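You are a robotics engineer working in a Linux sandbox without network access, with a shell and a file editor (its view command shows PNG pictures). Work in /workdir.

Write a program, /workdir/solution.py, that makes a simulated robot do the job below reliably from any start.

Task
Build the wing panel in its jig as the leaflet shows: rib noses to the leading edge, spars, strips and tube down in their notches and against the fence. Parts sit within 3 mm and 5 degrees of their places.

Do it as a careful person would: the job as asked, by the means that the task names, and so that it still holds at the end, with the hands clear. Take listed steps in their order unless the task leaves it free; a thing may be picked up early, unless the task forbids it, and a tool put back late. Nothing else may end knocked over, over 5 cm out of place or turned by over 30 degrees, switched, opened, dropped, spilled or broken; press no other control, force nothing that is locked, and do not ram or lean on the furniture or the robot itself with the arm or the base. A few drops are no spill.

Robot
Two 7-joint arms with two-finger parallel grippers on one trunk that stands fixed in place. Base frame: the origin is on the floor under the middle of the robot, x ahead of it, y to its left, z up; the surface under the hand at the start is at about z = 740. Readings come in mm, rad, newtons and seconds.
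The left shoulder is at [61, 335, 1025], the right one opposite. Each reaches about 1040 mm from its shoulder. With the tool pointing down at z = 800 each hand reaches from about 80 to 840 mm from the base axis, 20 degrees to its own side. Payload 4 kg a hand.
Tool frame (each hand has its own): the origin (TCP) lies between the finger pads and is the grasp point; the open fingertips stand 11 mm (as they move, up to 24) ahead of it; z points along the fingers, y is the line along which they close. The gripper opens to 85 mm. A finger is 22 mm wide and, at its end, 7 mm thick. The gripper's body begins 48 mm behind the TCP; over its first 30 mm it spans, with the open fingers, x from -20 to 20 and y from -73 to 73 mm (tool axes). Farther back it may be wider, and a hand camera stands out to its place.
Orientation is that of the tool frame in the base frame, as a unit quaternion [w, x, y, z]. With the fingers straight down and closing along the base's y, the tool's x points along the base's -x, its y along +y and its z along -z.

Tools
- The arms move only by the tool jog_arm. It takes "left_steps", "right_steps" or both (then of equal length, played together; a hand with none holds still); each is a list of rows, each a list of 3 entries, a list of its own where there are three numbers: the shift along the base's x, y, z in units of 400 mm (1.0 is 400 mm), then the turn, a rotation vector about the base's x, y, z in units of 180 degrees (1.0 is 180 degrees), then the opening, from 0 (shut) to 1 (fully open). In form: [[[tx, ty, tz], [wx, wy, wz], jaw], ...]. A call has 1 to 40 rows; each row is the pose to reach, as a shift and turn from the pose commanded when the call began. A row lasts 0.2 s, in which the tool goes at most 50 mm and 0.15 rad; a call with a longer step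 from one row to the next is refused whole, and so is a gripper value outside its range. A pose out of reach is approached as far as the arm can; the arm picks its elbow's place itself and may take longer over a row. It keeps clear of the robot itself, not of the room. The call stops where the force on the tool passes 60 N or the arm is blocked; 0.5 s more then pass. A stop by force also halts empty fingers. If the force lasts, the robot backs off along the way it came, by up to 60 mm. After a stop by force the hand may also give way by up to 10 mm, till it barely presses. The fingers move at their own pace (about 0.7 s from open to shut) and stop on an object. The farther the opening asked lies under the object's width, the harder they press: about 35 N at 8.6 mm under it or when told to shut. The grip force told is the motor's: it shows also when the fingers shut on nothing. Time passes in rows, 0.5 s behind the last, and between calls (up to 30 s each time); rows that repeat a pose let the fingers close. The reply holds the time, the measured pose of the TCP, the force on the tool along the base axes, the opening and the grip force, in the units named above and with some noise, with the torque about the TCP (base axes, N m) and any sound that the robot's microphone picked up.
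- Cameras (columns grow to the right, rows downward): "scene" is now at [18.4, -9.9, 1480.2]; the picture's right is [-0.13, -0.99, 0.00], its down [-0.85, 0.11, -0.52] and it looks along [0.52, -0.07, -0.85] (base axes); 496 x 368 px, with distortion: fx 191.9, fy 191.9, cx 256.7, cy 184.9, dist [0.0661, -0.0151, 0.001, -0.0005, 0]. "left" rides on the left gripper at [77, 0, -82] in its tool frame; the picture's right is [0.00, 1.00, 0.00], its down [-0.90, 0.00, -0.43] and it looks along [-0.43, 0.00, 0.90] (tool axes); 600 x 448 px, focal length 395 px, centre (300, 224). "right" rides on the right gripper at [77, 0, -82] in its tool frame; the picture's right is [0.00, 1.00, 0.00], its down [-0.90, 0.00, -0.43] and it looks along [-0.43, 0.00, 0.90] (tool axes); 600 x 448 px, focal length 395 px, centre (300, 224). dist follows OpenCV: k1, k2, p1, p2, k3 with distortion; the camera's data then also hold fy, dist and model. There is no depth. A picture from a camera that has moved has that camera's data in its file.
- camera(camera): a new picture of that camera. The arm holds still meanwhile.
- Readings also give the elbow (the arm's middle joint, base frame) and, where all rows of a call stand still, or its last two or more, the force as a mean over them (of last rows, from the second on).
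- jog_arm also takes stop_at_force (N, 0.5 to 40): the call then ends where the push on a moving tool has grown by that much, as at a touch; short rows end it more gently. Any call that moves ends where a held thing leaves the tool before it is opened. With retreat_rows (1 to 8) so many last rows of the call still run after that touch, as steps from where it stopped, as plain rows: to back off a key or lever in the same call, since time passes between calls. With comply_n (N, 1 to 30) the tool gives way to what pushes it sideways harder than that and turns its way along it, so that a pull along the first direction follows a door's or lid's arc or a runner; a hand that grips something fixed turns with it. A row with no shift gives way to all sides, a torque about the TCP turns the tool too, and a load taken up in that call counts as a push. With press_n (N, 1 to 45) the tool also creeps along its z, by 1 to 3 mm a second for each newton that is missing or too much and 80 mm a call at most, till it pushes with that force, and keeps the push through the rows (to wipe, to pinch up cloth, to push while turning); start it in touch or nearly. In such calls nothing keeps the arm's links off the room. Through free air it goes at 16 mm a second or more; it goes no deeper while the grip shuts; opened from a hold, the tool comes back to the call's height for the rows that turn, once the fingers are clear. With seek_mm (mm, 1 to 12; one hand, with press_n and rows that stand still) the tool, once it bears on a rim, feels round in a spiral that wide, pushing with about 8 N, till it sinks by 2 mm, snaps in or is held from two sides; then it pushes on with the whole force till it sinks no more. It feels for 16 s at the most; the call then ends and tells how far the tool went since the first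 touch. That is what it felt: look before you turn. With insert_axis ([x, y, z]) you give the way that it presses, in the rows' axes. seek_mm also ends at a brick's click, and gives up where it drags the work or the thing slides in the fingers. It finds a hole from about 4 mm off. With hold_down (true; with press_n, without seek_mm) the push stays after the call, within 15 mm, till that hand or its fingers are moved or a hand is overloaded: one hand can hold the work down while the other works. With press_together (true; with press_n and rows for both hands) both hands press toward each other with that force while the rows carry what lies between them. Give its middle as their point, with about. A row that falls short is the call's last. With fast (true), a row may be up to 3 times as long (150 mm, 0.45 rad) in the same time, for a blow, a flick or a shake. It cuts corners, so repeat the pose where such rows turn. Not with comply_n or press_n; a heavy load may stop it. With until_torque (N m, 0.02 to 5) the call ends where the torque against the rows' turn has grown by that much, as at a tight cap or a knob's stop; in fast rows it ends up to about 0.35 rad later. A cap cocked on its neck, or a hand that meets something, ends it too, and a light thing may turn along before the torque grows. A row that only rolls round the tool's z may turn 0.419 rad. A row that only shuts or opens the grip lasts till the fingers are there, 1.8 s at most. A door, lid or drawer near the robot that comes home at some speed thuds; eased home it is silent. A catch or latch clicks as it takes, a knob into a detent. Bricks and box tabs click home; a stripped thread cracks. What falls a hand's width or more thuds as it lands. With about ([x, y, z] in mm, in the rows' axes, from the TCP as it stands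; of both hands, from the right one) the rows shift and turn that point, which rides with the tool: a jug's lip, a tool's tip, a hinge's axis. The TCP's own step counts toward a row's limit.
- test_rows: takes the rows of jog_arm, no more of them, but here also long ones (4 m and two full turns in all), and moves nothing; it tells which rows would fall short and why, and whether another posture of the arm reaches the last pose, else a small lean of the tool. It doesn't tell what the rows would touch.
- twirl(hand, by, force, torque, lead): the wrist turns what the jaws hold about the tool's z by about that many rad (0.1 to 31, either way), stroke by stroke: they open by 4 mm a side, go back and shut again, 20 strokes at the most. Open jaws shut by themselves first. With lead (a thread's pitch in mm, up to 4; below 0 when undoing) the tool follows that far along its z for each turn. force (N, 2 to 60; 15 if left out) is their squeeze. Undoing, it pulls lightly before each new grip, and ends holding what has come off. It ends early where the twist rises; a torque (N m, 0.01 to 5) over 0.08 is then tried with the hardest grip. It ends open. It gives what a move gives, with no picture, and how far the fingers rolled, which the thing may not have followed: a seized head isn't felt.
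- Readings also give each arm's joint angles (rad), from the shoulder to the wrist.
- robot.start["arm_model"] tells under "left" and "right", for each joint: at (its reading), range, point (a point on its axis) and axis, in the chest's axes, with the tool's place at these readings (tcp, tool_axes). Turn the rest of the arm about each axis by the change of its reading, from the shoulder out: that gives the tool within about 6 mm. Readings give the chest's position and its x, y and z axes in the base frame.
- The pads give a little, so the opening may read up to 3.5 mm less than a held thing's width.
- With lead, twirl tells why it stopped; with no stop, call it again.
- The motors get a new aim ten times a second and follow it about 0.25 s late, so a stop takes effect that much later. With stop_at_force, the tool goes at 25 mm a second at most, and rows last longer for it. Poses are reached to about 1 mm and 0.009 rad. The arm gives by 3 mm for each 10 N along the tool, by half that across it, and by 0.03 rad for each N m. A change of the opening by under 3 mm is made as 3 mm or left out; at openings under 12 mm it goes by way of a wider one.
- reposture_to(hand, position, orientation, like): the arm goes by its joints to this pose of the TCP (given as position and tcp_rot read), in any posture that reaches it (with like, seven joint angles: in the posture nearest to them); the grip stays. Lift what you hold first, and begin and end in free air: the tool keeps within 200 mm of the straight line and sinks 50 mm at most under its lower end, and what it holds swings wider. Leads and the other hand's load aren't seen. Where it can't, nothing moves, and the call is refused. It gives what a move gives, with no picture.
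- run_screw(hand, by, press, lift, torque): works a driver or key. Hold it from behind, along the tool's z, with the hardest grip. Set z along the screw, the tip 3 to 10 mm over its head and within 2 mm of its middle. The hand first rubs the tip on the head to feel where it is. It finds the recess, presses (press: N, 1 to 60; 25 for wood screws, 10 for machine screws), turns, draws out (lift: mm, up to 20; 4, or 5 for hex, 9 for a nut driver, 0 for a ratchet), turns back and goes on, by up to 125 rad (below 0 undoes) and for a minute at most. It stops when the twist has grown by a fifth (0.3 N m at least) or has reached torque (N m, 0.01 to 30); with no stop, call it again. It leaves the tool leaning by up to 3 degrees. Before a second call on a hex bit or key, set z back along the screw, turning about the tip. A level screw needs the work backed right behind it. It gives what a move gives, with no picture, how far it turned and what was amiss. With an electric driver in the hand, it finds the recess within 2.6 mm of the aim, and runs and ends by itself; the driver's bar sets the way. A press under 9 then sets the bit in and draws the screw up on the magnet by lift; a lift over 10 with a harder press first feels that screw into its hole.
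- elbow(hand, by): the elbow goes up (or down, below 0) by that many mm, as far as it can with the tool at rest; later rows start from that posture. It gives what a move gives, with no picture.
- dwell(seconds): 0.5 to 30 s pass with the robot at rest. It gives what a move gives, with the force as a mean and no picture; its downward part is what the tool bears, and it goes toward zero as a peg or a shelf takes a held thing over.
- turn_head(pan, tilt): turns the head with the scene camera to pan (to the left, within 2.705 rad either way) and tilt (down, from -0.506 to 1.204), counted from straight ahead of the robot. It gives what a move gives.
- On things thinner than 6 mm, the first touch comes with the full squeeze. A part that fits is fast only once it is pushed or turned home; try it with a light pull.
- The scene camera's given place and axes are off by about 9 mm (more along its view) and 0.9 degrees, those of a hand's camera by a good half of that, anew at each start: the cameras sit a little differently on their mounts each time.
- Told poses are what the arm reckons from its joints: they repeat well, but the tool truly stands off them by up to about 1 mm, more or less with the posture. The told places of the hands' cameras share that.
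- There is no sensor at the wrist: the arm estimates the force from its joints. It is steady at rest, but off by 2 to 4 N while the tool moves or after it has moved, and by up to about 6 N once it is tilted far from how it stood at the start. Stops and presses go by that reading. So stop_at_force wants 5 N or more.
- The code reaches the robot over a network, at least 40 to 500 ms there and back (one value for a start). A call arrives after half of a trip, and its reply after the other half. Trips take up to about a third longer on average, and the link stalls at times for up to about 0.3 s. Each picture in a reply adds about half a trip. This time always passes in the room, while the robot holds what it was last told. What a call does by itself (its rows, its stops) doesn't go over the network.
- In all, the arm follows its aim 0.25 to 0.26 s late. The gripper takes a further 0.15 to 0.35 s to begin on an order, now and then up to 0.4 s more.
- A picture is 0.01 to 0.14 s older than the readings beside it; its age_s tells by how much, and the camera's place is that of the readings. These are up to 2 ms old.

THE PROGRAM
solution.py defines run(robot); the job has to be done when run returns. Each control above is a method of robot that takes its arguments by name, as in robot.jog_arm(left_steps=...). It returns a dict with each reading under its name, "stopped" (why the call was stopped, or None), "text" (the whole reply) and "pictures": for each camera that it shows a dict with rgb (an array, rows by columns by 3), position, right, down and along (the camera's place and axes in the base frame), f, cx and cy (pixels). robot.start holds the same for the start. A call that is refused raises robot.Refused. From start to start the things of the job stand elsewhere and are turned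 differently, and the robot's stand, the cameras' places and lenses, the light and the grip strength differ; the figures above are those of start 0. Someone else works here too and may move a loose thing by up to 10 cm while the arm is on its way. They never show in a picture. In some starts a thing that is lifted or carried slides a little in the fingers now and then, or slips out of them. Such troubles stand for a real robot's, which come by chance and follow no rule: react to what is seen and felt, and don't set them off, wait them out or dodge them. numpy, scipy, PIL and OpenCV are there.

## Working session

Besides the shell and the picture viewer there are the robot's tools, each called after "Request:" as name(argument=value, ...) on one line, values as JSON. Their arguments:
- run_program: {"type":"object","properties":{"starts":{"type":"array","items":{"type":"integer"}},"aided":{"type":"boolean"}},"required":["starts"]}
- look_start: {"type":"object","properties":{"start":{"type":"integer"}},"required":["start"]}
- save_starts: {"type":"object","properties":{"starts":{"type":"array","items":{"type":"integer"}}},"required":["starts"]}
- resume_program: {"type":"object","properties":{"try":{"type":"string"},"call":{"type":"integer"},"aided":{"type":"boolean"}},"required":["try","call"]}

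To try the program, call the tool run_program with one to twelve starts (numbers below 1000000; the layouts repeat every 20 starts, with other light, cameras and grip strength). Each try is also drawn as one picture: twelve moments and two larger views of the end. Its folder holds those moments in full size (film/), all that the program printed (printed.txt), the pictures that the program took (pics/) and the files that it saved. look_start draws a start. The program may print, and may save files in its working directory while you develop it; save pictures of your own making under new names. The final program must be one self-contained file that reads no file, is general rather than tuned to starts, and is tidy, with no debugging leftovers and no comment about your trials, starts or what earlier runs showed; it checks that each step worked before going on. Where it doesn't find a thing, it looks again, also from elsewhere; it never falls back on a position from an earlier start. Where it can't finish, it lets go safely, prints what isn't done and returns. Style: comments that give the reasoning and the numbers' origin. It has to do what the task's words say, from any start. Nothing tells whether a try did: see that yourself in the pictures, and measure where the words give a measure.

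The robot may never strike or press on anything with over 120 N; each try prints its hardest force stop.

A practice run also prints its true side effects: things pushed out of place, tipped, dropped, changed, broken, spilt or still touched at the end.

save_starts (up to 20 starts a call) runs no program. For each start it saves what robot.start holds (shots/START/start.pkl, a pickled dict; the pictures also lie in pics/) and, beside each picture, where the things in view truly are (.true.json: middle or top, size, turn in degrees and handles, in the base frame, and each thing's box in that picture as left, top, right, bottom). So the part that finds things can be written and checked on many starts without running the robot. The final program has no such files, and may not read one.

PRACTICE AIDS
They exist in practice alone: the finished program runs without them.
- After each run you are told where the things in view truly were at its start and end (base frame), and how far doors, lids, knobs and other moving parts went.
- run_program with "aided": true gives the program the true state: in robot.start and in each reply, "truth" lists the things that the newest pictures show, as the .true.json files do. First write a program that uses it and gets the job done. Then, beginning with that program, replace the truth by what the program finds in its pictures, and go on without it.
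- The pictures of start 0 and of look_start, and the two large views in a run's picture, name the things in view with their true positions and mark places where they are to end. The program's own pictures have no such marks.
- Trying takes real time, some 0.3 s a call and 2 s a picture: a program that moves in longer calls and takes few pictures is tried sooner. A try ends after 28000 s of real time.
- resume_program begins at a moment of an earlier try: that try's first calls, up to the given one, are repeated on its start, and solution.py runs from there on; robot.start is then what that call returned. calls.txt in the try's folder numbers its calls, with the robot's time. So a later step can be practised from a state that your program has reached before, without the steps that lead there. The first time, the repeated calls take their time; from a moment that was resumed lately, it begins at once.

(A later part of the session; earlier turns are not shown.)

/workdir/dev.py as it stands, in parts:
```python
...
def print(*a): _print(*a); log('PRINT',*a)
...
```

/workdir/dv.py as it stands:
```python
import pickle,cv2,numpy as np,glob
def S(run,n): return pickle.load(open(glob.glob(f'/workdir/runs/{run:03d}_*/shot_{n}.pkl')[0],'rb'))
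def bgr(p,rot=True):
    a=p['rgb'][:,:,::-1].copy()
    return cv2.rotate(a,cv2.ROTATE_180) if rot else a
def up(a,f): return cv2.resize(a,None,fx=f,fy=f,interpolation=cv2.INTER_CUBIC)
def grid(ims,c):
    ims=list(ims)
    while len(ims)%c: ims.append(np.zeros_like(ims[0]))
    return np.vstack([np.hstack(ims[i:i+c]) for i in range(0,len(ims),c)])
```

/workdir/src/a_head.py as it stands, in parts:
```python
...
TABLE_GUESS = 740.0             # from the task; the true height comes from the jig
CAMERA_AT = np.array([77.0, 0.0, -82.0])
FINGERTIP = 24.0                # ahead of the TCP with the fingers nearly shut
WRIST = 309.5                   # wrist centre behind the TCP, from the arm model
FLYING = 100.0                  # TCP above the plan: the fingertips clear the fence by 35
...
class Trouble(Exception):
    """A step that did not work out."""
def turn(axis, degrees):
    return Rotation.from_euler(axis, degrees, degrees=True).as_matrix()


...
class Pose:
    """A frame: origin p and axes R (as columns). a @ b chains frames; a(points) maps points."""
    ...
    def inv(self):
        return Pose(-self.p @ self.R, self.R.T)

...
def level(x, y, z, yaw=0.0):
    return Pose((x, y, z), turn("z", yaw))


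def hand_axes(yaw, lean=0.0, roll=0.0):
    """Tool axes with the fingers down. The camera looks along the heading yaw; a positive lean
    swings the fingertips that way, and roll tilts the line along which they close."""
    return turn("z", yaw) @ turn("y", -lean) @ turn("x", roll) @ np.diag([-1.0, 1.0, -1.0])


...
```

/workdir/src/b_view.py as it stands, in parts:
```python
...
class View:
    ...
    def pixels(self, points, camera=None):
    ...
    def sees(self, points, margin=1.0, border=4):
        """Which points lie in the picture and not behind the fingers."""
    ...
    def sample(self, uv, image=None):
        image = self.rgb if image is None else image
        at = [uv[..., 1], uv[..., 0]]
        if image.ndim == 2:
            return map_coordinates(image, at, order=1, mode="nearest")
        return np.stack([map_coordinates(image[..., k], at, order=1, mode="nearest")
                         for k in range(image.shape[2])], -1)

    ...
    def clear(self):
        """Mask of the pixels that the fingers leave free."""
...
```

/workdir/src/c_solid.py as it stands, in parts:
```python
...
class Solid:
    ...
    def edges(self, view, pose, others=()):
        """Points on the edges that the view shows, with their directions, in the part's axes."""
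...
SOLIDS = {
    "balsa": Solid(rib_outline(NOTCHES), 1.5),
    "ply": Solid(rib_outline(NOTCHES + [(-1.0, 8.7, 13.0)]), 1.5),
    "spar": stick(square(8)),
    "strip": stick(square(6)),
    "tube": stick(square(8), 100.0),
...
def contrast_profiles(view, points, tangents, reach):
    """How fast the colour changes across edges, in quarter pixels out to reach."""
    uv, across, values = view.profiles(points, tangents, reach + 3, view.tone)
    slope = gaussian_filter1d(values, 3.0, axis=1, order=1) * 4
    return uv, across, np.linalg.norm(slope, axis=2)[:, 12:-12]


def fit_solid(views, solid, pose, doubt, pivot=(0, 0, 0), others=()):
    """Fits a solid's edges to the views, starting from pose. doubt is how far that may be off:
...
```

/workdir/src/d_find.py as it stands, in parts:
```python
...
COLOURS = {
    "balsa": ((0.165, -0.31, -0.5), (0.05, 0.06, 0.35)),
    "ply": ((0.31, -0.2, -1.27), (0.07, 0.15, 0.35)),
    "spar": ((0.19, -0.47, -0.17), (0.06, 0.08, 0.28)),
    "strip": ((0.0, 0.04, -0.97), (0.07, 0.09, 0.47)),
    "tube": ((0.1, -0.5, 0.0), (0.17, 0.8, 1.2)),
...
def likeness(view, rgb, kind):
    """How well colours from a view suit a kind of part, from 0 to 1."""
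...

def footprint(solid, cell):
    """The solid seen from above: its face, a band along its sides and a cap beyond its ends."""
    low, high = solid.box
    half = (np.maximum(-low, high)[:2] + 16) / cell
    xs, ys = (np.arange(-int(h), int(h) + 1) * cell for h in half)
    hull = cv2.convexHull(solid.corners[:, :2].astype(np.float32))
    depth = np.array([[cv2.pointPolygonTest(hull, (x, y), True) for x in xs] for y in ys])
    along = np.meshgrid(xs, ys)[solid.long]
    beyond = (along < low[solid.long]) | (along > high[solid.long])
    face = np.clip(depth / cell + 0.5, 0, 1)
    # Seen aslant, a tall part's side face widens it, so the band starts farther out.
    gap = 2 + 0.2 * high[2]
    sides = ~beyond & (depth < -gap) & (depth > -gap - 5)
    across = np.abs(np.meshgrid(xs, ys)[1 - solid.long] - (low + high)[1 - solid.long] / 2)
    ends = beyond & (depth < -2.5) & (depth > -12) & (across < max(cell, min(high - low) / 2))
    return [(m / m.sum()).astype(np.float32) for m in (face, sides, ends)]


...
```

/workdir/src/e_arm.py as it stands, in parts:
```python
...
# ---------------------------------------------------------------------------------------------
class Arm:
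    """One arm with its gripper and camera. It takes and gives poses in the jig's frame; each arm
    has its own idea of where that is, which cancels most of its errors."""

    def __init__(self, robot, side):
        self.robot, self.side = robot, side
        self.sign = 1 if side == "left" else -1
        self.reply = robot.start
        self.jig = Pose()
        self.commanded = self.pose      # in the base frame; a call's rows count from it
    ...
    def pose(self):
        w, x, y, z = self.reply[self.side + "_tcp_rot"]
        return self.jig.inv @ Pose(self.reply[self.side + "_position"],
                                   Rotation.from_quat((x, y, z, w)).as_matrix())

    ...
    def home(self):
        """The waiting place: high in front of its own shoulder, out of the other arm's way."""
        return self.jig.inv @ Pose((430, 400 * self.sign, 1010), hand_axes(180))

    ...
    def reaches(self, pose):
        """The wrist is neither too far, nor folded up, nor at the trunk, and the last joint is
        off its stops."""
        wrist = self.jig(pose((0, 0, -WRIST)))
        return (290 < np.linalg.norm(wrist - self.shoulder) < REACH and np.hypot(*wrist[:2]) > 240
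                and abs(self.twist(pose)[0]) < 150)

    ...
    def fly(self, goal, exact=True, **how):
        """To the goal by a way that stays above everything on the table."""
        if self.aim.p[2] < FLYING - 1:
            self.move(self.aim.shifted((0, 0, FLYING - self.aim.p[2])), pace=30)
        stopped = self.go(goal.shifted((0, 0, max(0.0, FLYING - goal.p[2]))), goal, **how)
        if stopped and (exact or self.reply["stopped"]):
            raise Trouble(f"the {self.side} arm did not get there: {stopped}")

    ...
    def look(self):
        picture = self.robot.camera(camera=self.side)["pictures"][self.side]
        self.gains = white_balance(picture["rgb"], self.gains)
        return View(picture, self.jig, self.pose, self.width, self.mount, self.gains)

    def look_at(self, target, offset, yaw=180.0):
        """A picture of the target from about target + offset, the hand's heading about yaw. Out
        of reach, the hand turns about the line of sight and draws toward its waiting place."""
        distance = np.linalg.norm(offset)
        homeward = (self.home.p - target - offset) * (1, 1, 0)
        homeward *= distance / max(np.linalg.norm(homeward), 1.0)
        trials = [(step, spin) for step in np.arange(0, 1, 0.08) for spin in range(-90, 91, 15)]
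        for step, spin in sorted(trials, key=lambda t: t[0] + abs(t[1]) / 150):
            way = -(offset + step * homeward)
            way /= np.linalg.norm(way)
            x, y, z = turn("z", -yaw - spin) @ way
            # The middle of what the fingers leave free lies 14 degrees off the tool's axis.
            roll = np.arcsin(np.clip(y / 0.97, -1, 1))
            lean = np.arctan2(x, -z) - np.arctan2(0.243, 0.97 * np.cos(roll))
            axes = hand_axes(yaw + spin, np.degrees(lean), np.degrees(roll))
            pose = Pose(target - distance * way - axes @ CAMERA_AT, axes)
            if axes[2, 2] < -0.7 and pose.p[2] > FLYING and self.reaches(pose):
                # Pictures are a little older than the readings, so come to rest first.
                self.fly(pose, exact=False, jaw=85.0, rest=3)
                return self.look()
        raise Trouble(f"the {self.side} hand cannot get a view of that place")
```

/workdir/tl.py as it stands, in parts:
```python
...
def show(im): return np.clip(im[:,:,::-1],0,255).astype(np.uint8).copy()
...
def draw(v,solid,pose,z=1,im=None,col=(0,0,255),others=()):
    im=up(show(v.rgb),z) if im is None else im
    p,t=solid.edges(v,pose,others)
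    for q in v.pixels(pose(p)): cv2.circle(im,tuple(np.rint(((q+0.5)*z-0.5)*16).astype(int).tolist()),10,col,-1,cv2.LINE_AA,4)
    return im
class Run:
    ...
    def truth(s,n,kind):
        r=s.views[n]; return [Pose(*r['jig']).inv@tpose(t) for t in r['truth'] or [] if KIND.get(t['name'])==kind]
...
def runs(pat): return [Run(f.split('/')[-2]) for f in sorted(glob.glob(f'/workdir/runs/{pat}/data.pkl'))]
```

View /workdir/v/a.png

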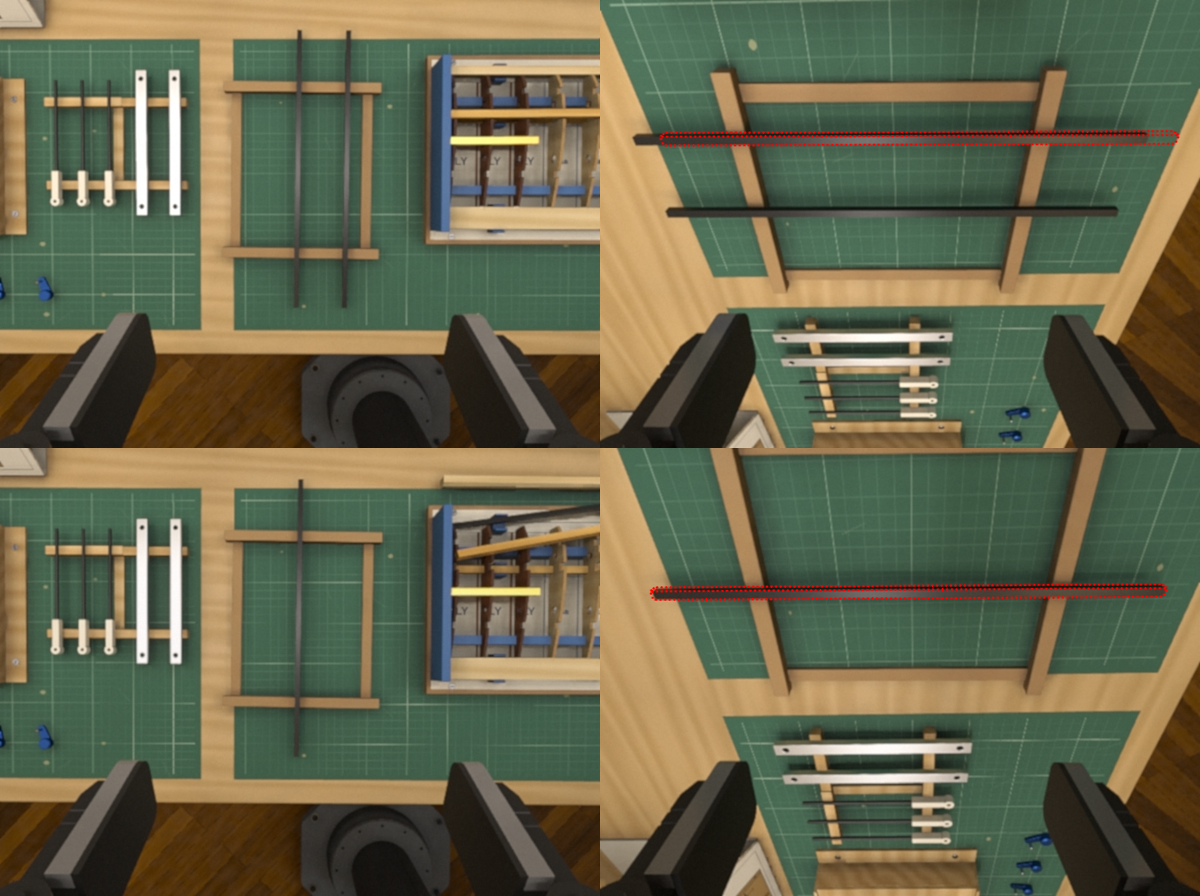

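```bash
cd /workdir && cat >> src/c_solid.py <<'E'


def find_ends(view, solid, pose, reach=25):
    """Moves a stick along itself to where its long edges begin and end. Its short end edges alone
    are easily mistaken for those of the mat."""
    points, tangents = solid.edges(view, pose)
    lines = np.unique(points[np.abs(tangents[:, 1]) > 0.9] * (1, 0, 1), axis=0)
    if not len(lines):
        return pose
    half = round(solid.half)
    ys = np.arange(-half - reach - 10, half + reach + 11)
    points = pose((lines[:, None] + np.outer(ys, (0, 1, 0))).reshape(-1, 3))
    contrast = np.minimum(contrast_profiles(view, points, pose.R[:, 1], 1)[2].max(1), 0.06)
    contrast = np.where(view.sees(points), contrast, 0.03).reshape(len(lines), -1).mean(0)
    beyond = np.abs(ys[reach:-reach]) - half
    score = np.correlate(contrast, -np.sign(beyond) * (np.abs(beyond) <= 10))
    return pose @ Pose((0, score.argmax() - reach, 0))
E
cat > t28.py <<'E'
from tl import *
K=['spar','strip','leading','trailing']
def colour(v,kind,P):
    S=SOLIDS[kind]; pts=np.zeros((40,3)); pts[:,S.long]=np.linspace(-.8,.8,40)*S.box[1][S.long]; pts[:,2]=S.box[1][2]*(0.65 if kind=='trailing' else 0.9)
    return float(np.median(likeness(v,v.sample(v.pixels(P(pts))),kind)))
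def exam(v,kind,P0):
    S=SOLIDS[kind]; out=[]
    for a in ((0,180) if kind in K[2:] else (0,)):
        P,e=fit_solid([v],S,P0@level(0,0,0,a),(7,0,0,0,0,3.5)); P=find_ends(v,S,P)
        out.append(fit_solid([v],S,P,(2,3,0,0,0,.5)))
    return max(out,key=lambda x:x[1][0])
rng=np.random.default_rng(0); R={}
for r in runs('01[45]_*'):
    for n in sorted({f['views'][1] for f in r.fits if f['step']=='examine' and f['kind'] in K}):
        v=r.v(n)
        for tk in K:
            for T in r.truth(n,tk):
                if T.p[1]<200 or v.sees(T(SOLIDS[tk].corners)).mean()<0.9: continue
                P0=T@level(rng.uniform(-3,3),rng.uniform(-12,12),0,rng.uniform(-1,1)); P0.p[2]=0
                for k in K:
                    P,e=exam(v,k,P0); R.setdefault((tk,k),[]).append(np.r_[e,colour(v,k,P),np.abs(T.inv(P.p)[:2])])
for k,x in R.items():
    x=np.array(x); print(k,len(x),x.min(0)[:3],np.median(x,0)[:3],x.max(0))
E
python3 t28.py
```

```text
('spar', 'spar') 13 [0.63 0.33 1.  ] [0.85 0.53 1.  ] [0.93 0.68 1.   1.28 1.96]
('spar', 'strip') 13 [0.24 0.27 0.  ] [0.44 0.36 0.  ] [0.66 0.49 0.   4.69 6.79]
('spar', 'leading') 13 [0.45 0.17 0.  ] [0.54 0.29 0.  ] [0.62 0.55 0.   6.2  7.19]
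('spar', 'trailing') 13 [0.43 0.04 0.  ] [0.54 0.22 0.  ] [ 0.69  0.26  0.   17.06  8.62]
('strip', 'spar') 22 [0.3  0.14 0.  ] [0.38 0.33 0.  ] [0.66 0.55 0.   5.9  6.21]
('strip', 'strip') 22 [0.56 0.36 0.56] [0.76 0.47 1.  ] [0.89 0.61 1.   1.55 2.22]
('strip', 'leading') 22 [0.44 0.12 0.  ] [0.52 0.26 0.  ] [ 0.69  0.55  0.   14.05  6.2 ]
('strip', 'trailing') 22 [0.35 0.1  0.  ] [0.55 0.19 0.  ] [ 0.65  0.29  0.   15.36  8.39]
('leading', 'spar') 7 [0.3  0.21 0.  ] [0.44 0.41 0.  ] [ 0.67  0.47  0.01 10.95  8.58]
('leading', 'strip') 7 [0.31 0.12 0.  ] [0.56 0.45 0.  ] [ 0.7   0.51  0.02 11.45  7.71]
('leading', 'leading') 7 [0.63 0.43 0.67] [0.7  0.62 1.  ] [0.85 0.85 1.   3.21 1.8 ]
('leading', 'trailing') 7 [0.37 0.14 0.  ] [0.49 0.26 0.05] [ 0.65  0.38  1.   18.51  9.17]
('trailing', 'spar') 4 [0.32 0.18 0.  ] [0.36 0.25 0.  ] [ 0.4   0.27  0.   12.29 17.69]
('trailing', 'strip') 4 [0.17 0.25 0.  ] [0.3  0.26 0.  ] [ 0.36  0.33  0.   12.09  1.59]
('trailing', 'leading') 4 [0.26 0.21 1.  ] [0.27 0.22 1.  ] [ 0.3   0.24  1.   11.44 20.5 ]
('trailing', 'trailing') 4 [0.42 0.56 1.  ] [0.52 0.69 1.  ] [0.65 0.86 1.   1.25 1.22]
```

```bash
cd /workdir && python3 - <<'E'
s=open('src/e_arm.py').read()
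a=s.index('    def look_at(')
s=s[:a]+'''    def look_at(self, target, offset, yaw=180.0, show=None):
        """A picture of the target from about target + offset, the hand's heading about yaw, with
        the points show in it if that can be. Out of reach, the hand turns about the line of
        sight and draws toward its waiting place."""
        distance = np.linalg.norm(offset)
        homeward = (self.home.p - target - offset) * (1, 1, 0)
        homeward *= distance / max(np.linalg.norm(homeward), 1.0)
        options = []
        for step in np.arange(0, 1, 0.08):
            way = -(offset + step * homeward)
            way /= np.linalg.norm(way)
            for spin in range(-90, 91, 15):
                x, y, z = turn("z", -yaw - spin) @ way
                # The middle of what the fingers leave free lies 14 degrees off the tool's axis.
                roll = np.arcsin(np.clip(y / 0.97, -1, 1))
                lean = np.arctan2(x, -z) - np.arctan2(0.243, 0.97 * np.cos(roll))
                axes = hand_axes(yaw + spin, np.degrees(lean), np.degrees(roll))
                pose = Pose(target - distance * way - axes @ CAMERA.p, axes)
                if axes[2, 2] < -0.7 and pose.p[2] > FLYING and self.reaches(pose):
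                    q = (pose @ CAMERA).inv([target] if show is None else show)
                    # The free part of the picture, in focal lengths from its middle.
                    outside = (np.abs(q[:, :2] / q[:, 2:] - (0, -0.17)) - (0.73, 0.37)).max()
                    options.append((step + abs(spin) / 150 + 4 * max(outside, 0), pose))
        if not options:
            raise Trouble(f"the {self.side} hand cannot get a view of that place")
        # Pictures are a little older than the readings, so come to rest first.
        self.fly(min(options, key=lambda option: option[0])[1], exact=False, jaw=85.0, rest=3)
        return self.look()
'''
s=s.replace('''class Arm:
''','''CAMERA = Pose((77, 0, -82), turn("y", -25.5) @ turn("z", 90))     # in the tool's frame


class Arm:
''')
open('src/e_arm.py','w').write(s)
s=open('src/a_head.py').read()
s=s.replace("CAMERA_AT = np.array([77.0, 0.0, -82.0])\n","")
open('src/a_head.py','w').write(s)
E
cat > t29.py <<'E'
from tl import *
print(CAMERA.R.T)
K=['leading','trailing']
rng=np.random.default_rng(0)
for r in runs('01[45]_*'):
    for n in sorted({f['views'][1] for f in r.fits if f['step']=='examine' and f['kind'] in K+['spar']}):
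        v=r.v(n)
        for k in K:
            for T in r.truth(n,k):
                S=SOLIDS[k]
                if T.p[1]<200 or v.sees(T(S.corners)).mean()<0.9: continue
                P0=T@level(rng.uniform(-3,3),rng.uniform(-12,12),0,rng.uniform(-1,1)); P0.p[2]=0; out=[]
                for a in (0,180):
                    P,e=fit_solid([v],S,P0@level(0,0,0,a),(7,0,0,0,0,3.5)); P=find_ends(v,S,P); P,e=fit_solid([v],S,P,(2,3,0,0,0,.5)); out+=[e,T.inv(P.p)[:1]]
                print(r.name,n,k,*out,T.inv(v.camera.p).round())
E
python3 t29.py
```

```text
[[ 0.    1.    0.  ]
 [-0.9   0.   -0.43]
 [-0.43  0.    0.9 ]]
014_start4 9 leading [0.84 0.85] [0.17] [0.71 0.32] [-3.63] [-229.    2.  249.]
014_start6 9 leading [0.7 0.5] [-1.51] [0.54 0.27] [-5.2] [-222.   -6.  235.]
015_start22 9 leading [0.71 0.41] [-6.97] [0.85 0.43] [-3.21] [225.  27. 247.]
015_start24 9 leading [0.8  0.62] [-0.76] [0.63 0.37] [-4.42] [-236.    3.  252.]
015_start24 79 leading [0.69 0.58] [-0.48] [0.45 0.27] [-4.61] [-119.    5.  252.]
015_start24 79 trailing [0.65 0.56] [-0.73] [0.22 0.18] [2.22] [-161.    5.  252.]
015_start24 86 trailing [0.54 0.59] [-0.26] [0.29 0.13] [0.67] [-119.    3.  253.]
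015_start26 9 leading [0.63 0.75] [1.1] [0.51 0.37] [-2.68] [-228.   -2.  241.]
015_start26 89 leading [0.67 0.67] [1.05] [0.46 0.4 ] [-3.15] [-110.   -1.  240.]
015_start26 89 trailing [0.42 0.86] [1.25] [0.37 0.12] [-3.] [-152.   -0.  240.]
015_start26 96 trailing [0.5 0.8] [0.91] [0.34 0.16] [-2.32] [-110.   -5.  239.]
```

```bash
cd /workdir && cat > t30.py <<'E'
from tl import *
ims=[]
for r in runs('01[45]_*'):
    for f in r.fits:
        if f['step']=='pick' and f['kind'] in('leading','trailing'):
            n=f['views'][0]; v=r.v(n); S=SOLIDS[f['kind']]; P0=Pose(*f['pose']); out=[]
            for a in (0,180):
                P,e=fit_solid([v],S,P0@level(0,0,0,a),(5,0,0,0,0,1)); out+=[e[:1],P0.inv(P.p)[:1]]
            print(r.name,n,f['kind'],*out)
            if f['kind']=='leading': ims.append(show(v.rgb))
r=Run('015_start22'); v=r.v(9); T=r.truth(9,'leading')[0]; T.p[2]=0; S=SOLIDS['leading']
for a in (0,180):
    P,e=fit_solid([v],S,T@level(0,0,0,a),(7,0,0,0,0,3.5)); P=find_ends(v,S,P); P,e=fit_solid([v],S,P,(2,3,0,0,0,.5))
    u=v.pixels(P(np.array([0,150.,7]))).astype(int); print(u)
    im=draw(v,S,P,5) if a else up(show(v.rgb),5); x=np.clip(u[0]*5-300,0,2400); ims.append(im[u[1]*5-224:u[1]*5+224,x:x+600])
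cv2.imwrite('v/a.png',grid(ims,3))
E
python3 t30.py
```

```text
014_start6 81 leading [0.81] [0.] [0.59] [-0.22]
015_start24 80 leading [0.81] [0.] [0.43] [-0.31]
015_start24 87 trailing [0.94] [0.] [0.52] [0.79]
015_start26 90 leading [0.78] [0.] [0.57] [-0.25]
015_start26 97 trailing [0.78] [0.] [0.81] [0.61]
[159 276]
[516 265]
```

View /workdir/v/a.png

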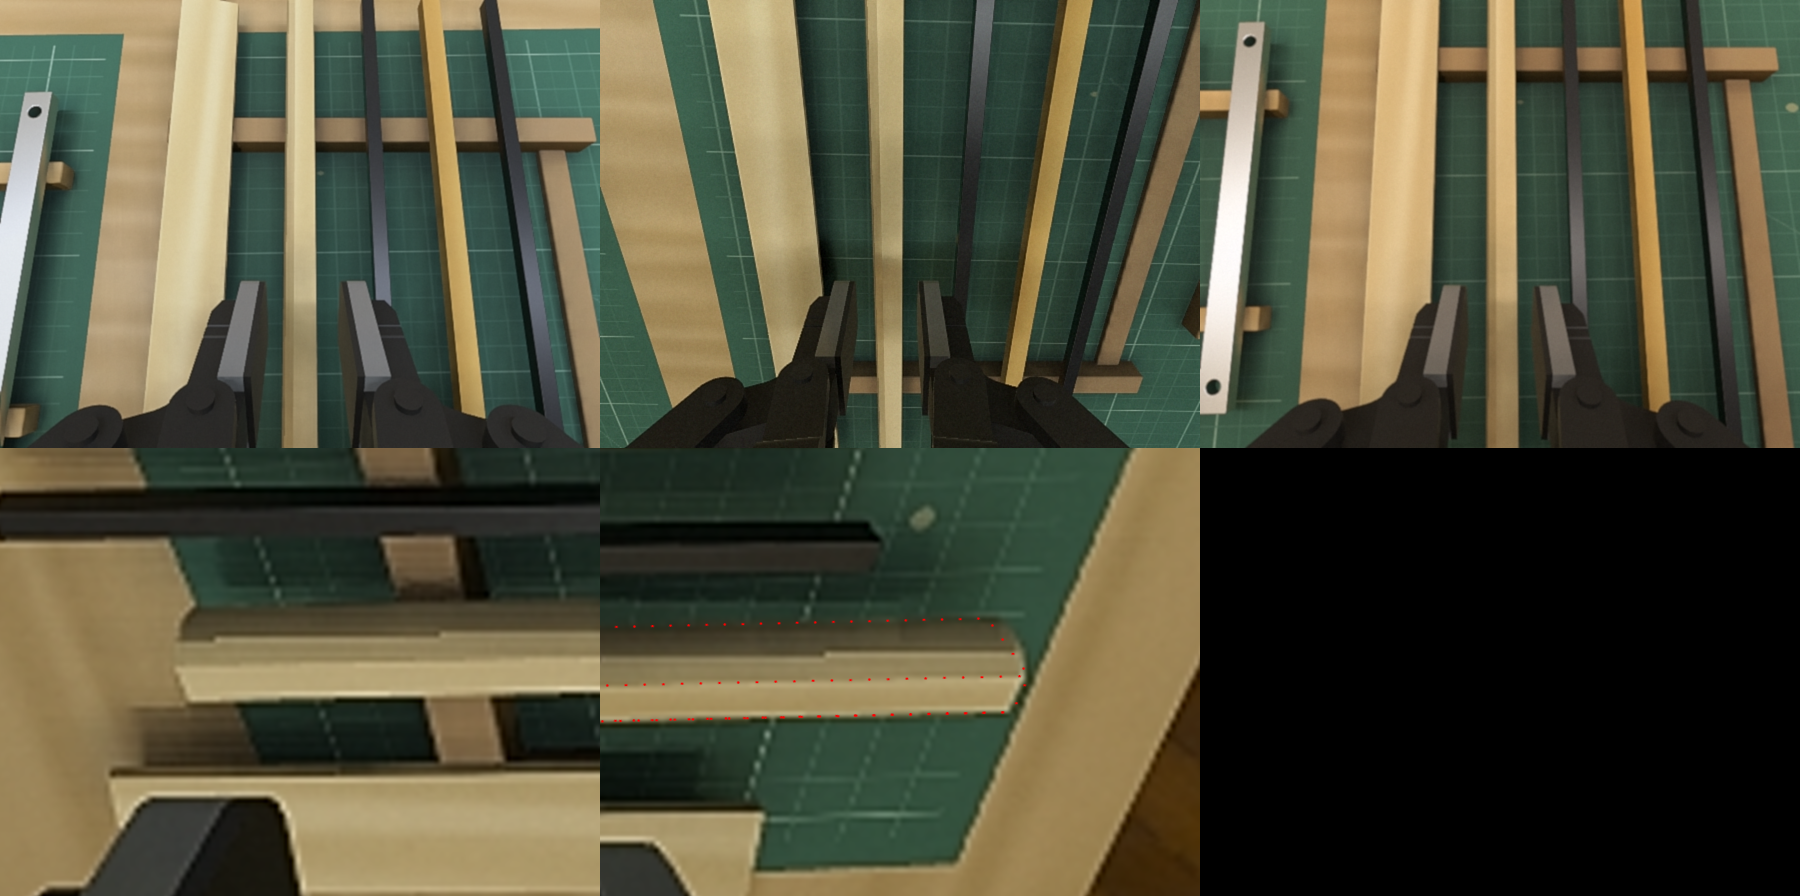

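```bash
cd /workdir && python3 - <<'E'
s=open('src/d_find.py').read()
s=s.replace('''def footprint(solid, cell):''','''def colour_suits(view, kind, pose):
    """Whether what lies at this pose has the colour of that kind of part."""
    solid = SOLIDS[kind]
    points = np.zeros((40, 3))
    points[:, solid.long] = np.linspace(-0.7, 0.7, 40) * solid.box[1][solid.long]
    points[:, 2] = 0.85 * np.interp(0, *solid.outline[solid.outline[:, 1] > 0].T[:, ::-1])
    return np.percentile(likeness(view, view.sample(view.pixels(pose(points))), kind), 70) > 0.2


def footprint(solid, cell):''')
open('src/d_find.py','w').write(s)
E
cat > t31.py <<'E'
from tl import *
def col(view,kind,pose,S):
    p,t=S.edges(view,pose)
    # pixels inside the silhouette
    hull=cv2.convexHull(view.pixels(pose(S.corners)).astype(np.float32)); m=np.zeros(view.rgb.shape[:2],np.uint8); cv2.fillConvexPoly(m,np.rint(hull).astype(np.int32),1)
    return likeness(view,view.rgb[(m&view.clear())>0],kind).mean()
R={}
for r in runs('01[45]_*'):
    for a,f in zip([None]+r.fits,r.fits):
        if f['step']=='examine' and f['share'][0]>0.58 and f['share'][1]>0.3:
            v=r.v(f['views'][1])
            for k in COLOURS: R.setdefault(f['kind'],{}).setdefault(k,[]).append(col(v,k,Pose(*f['pose']),SOLIDS[f['kind']]))
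for k,d in R.items(): print(k,len(d[k]),'own',np.min(d[k]).round(2),np.median(d[k]).round(2),{q:round(float(max(x)),2) for q,x in d.items() if max(x)>0.05 and q not in(k,'tip','trailing')})
E
python3 t31.py
```

```text
spar 7 own 0.51 0.58 {'balsa': 0.14, 'tube': 0.98}
ply 12 own 0.33 0.38 {'tube': 0.36}
balsa 23 own 0.46 0.72 {'ply': 0.13, 'spar': 0.11, 'tube': 0.99}
leading 2 own 0.51 0.55 {'balsa': 0.07, 'tube': 0.97}
trailing 2 own 0.89 0.91 {'balsa': 0.07, 'tube': 1.0, 'leading': 0.93}
tube 2 own 0.58 0.7 {'spar': 0.1}
tip 2 own 0.75 0.75 {'balsa': 0.12, 'tube': 0.98, 'leading': 0.75}
strip 4 own 0.43 0.45 {'tube': 0.54}
```

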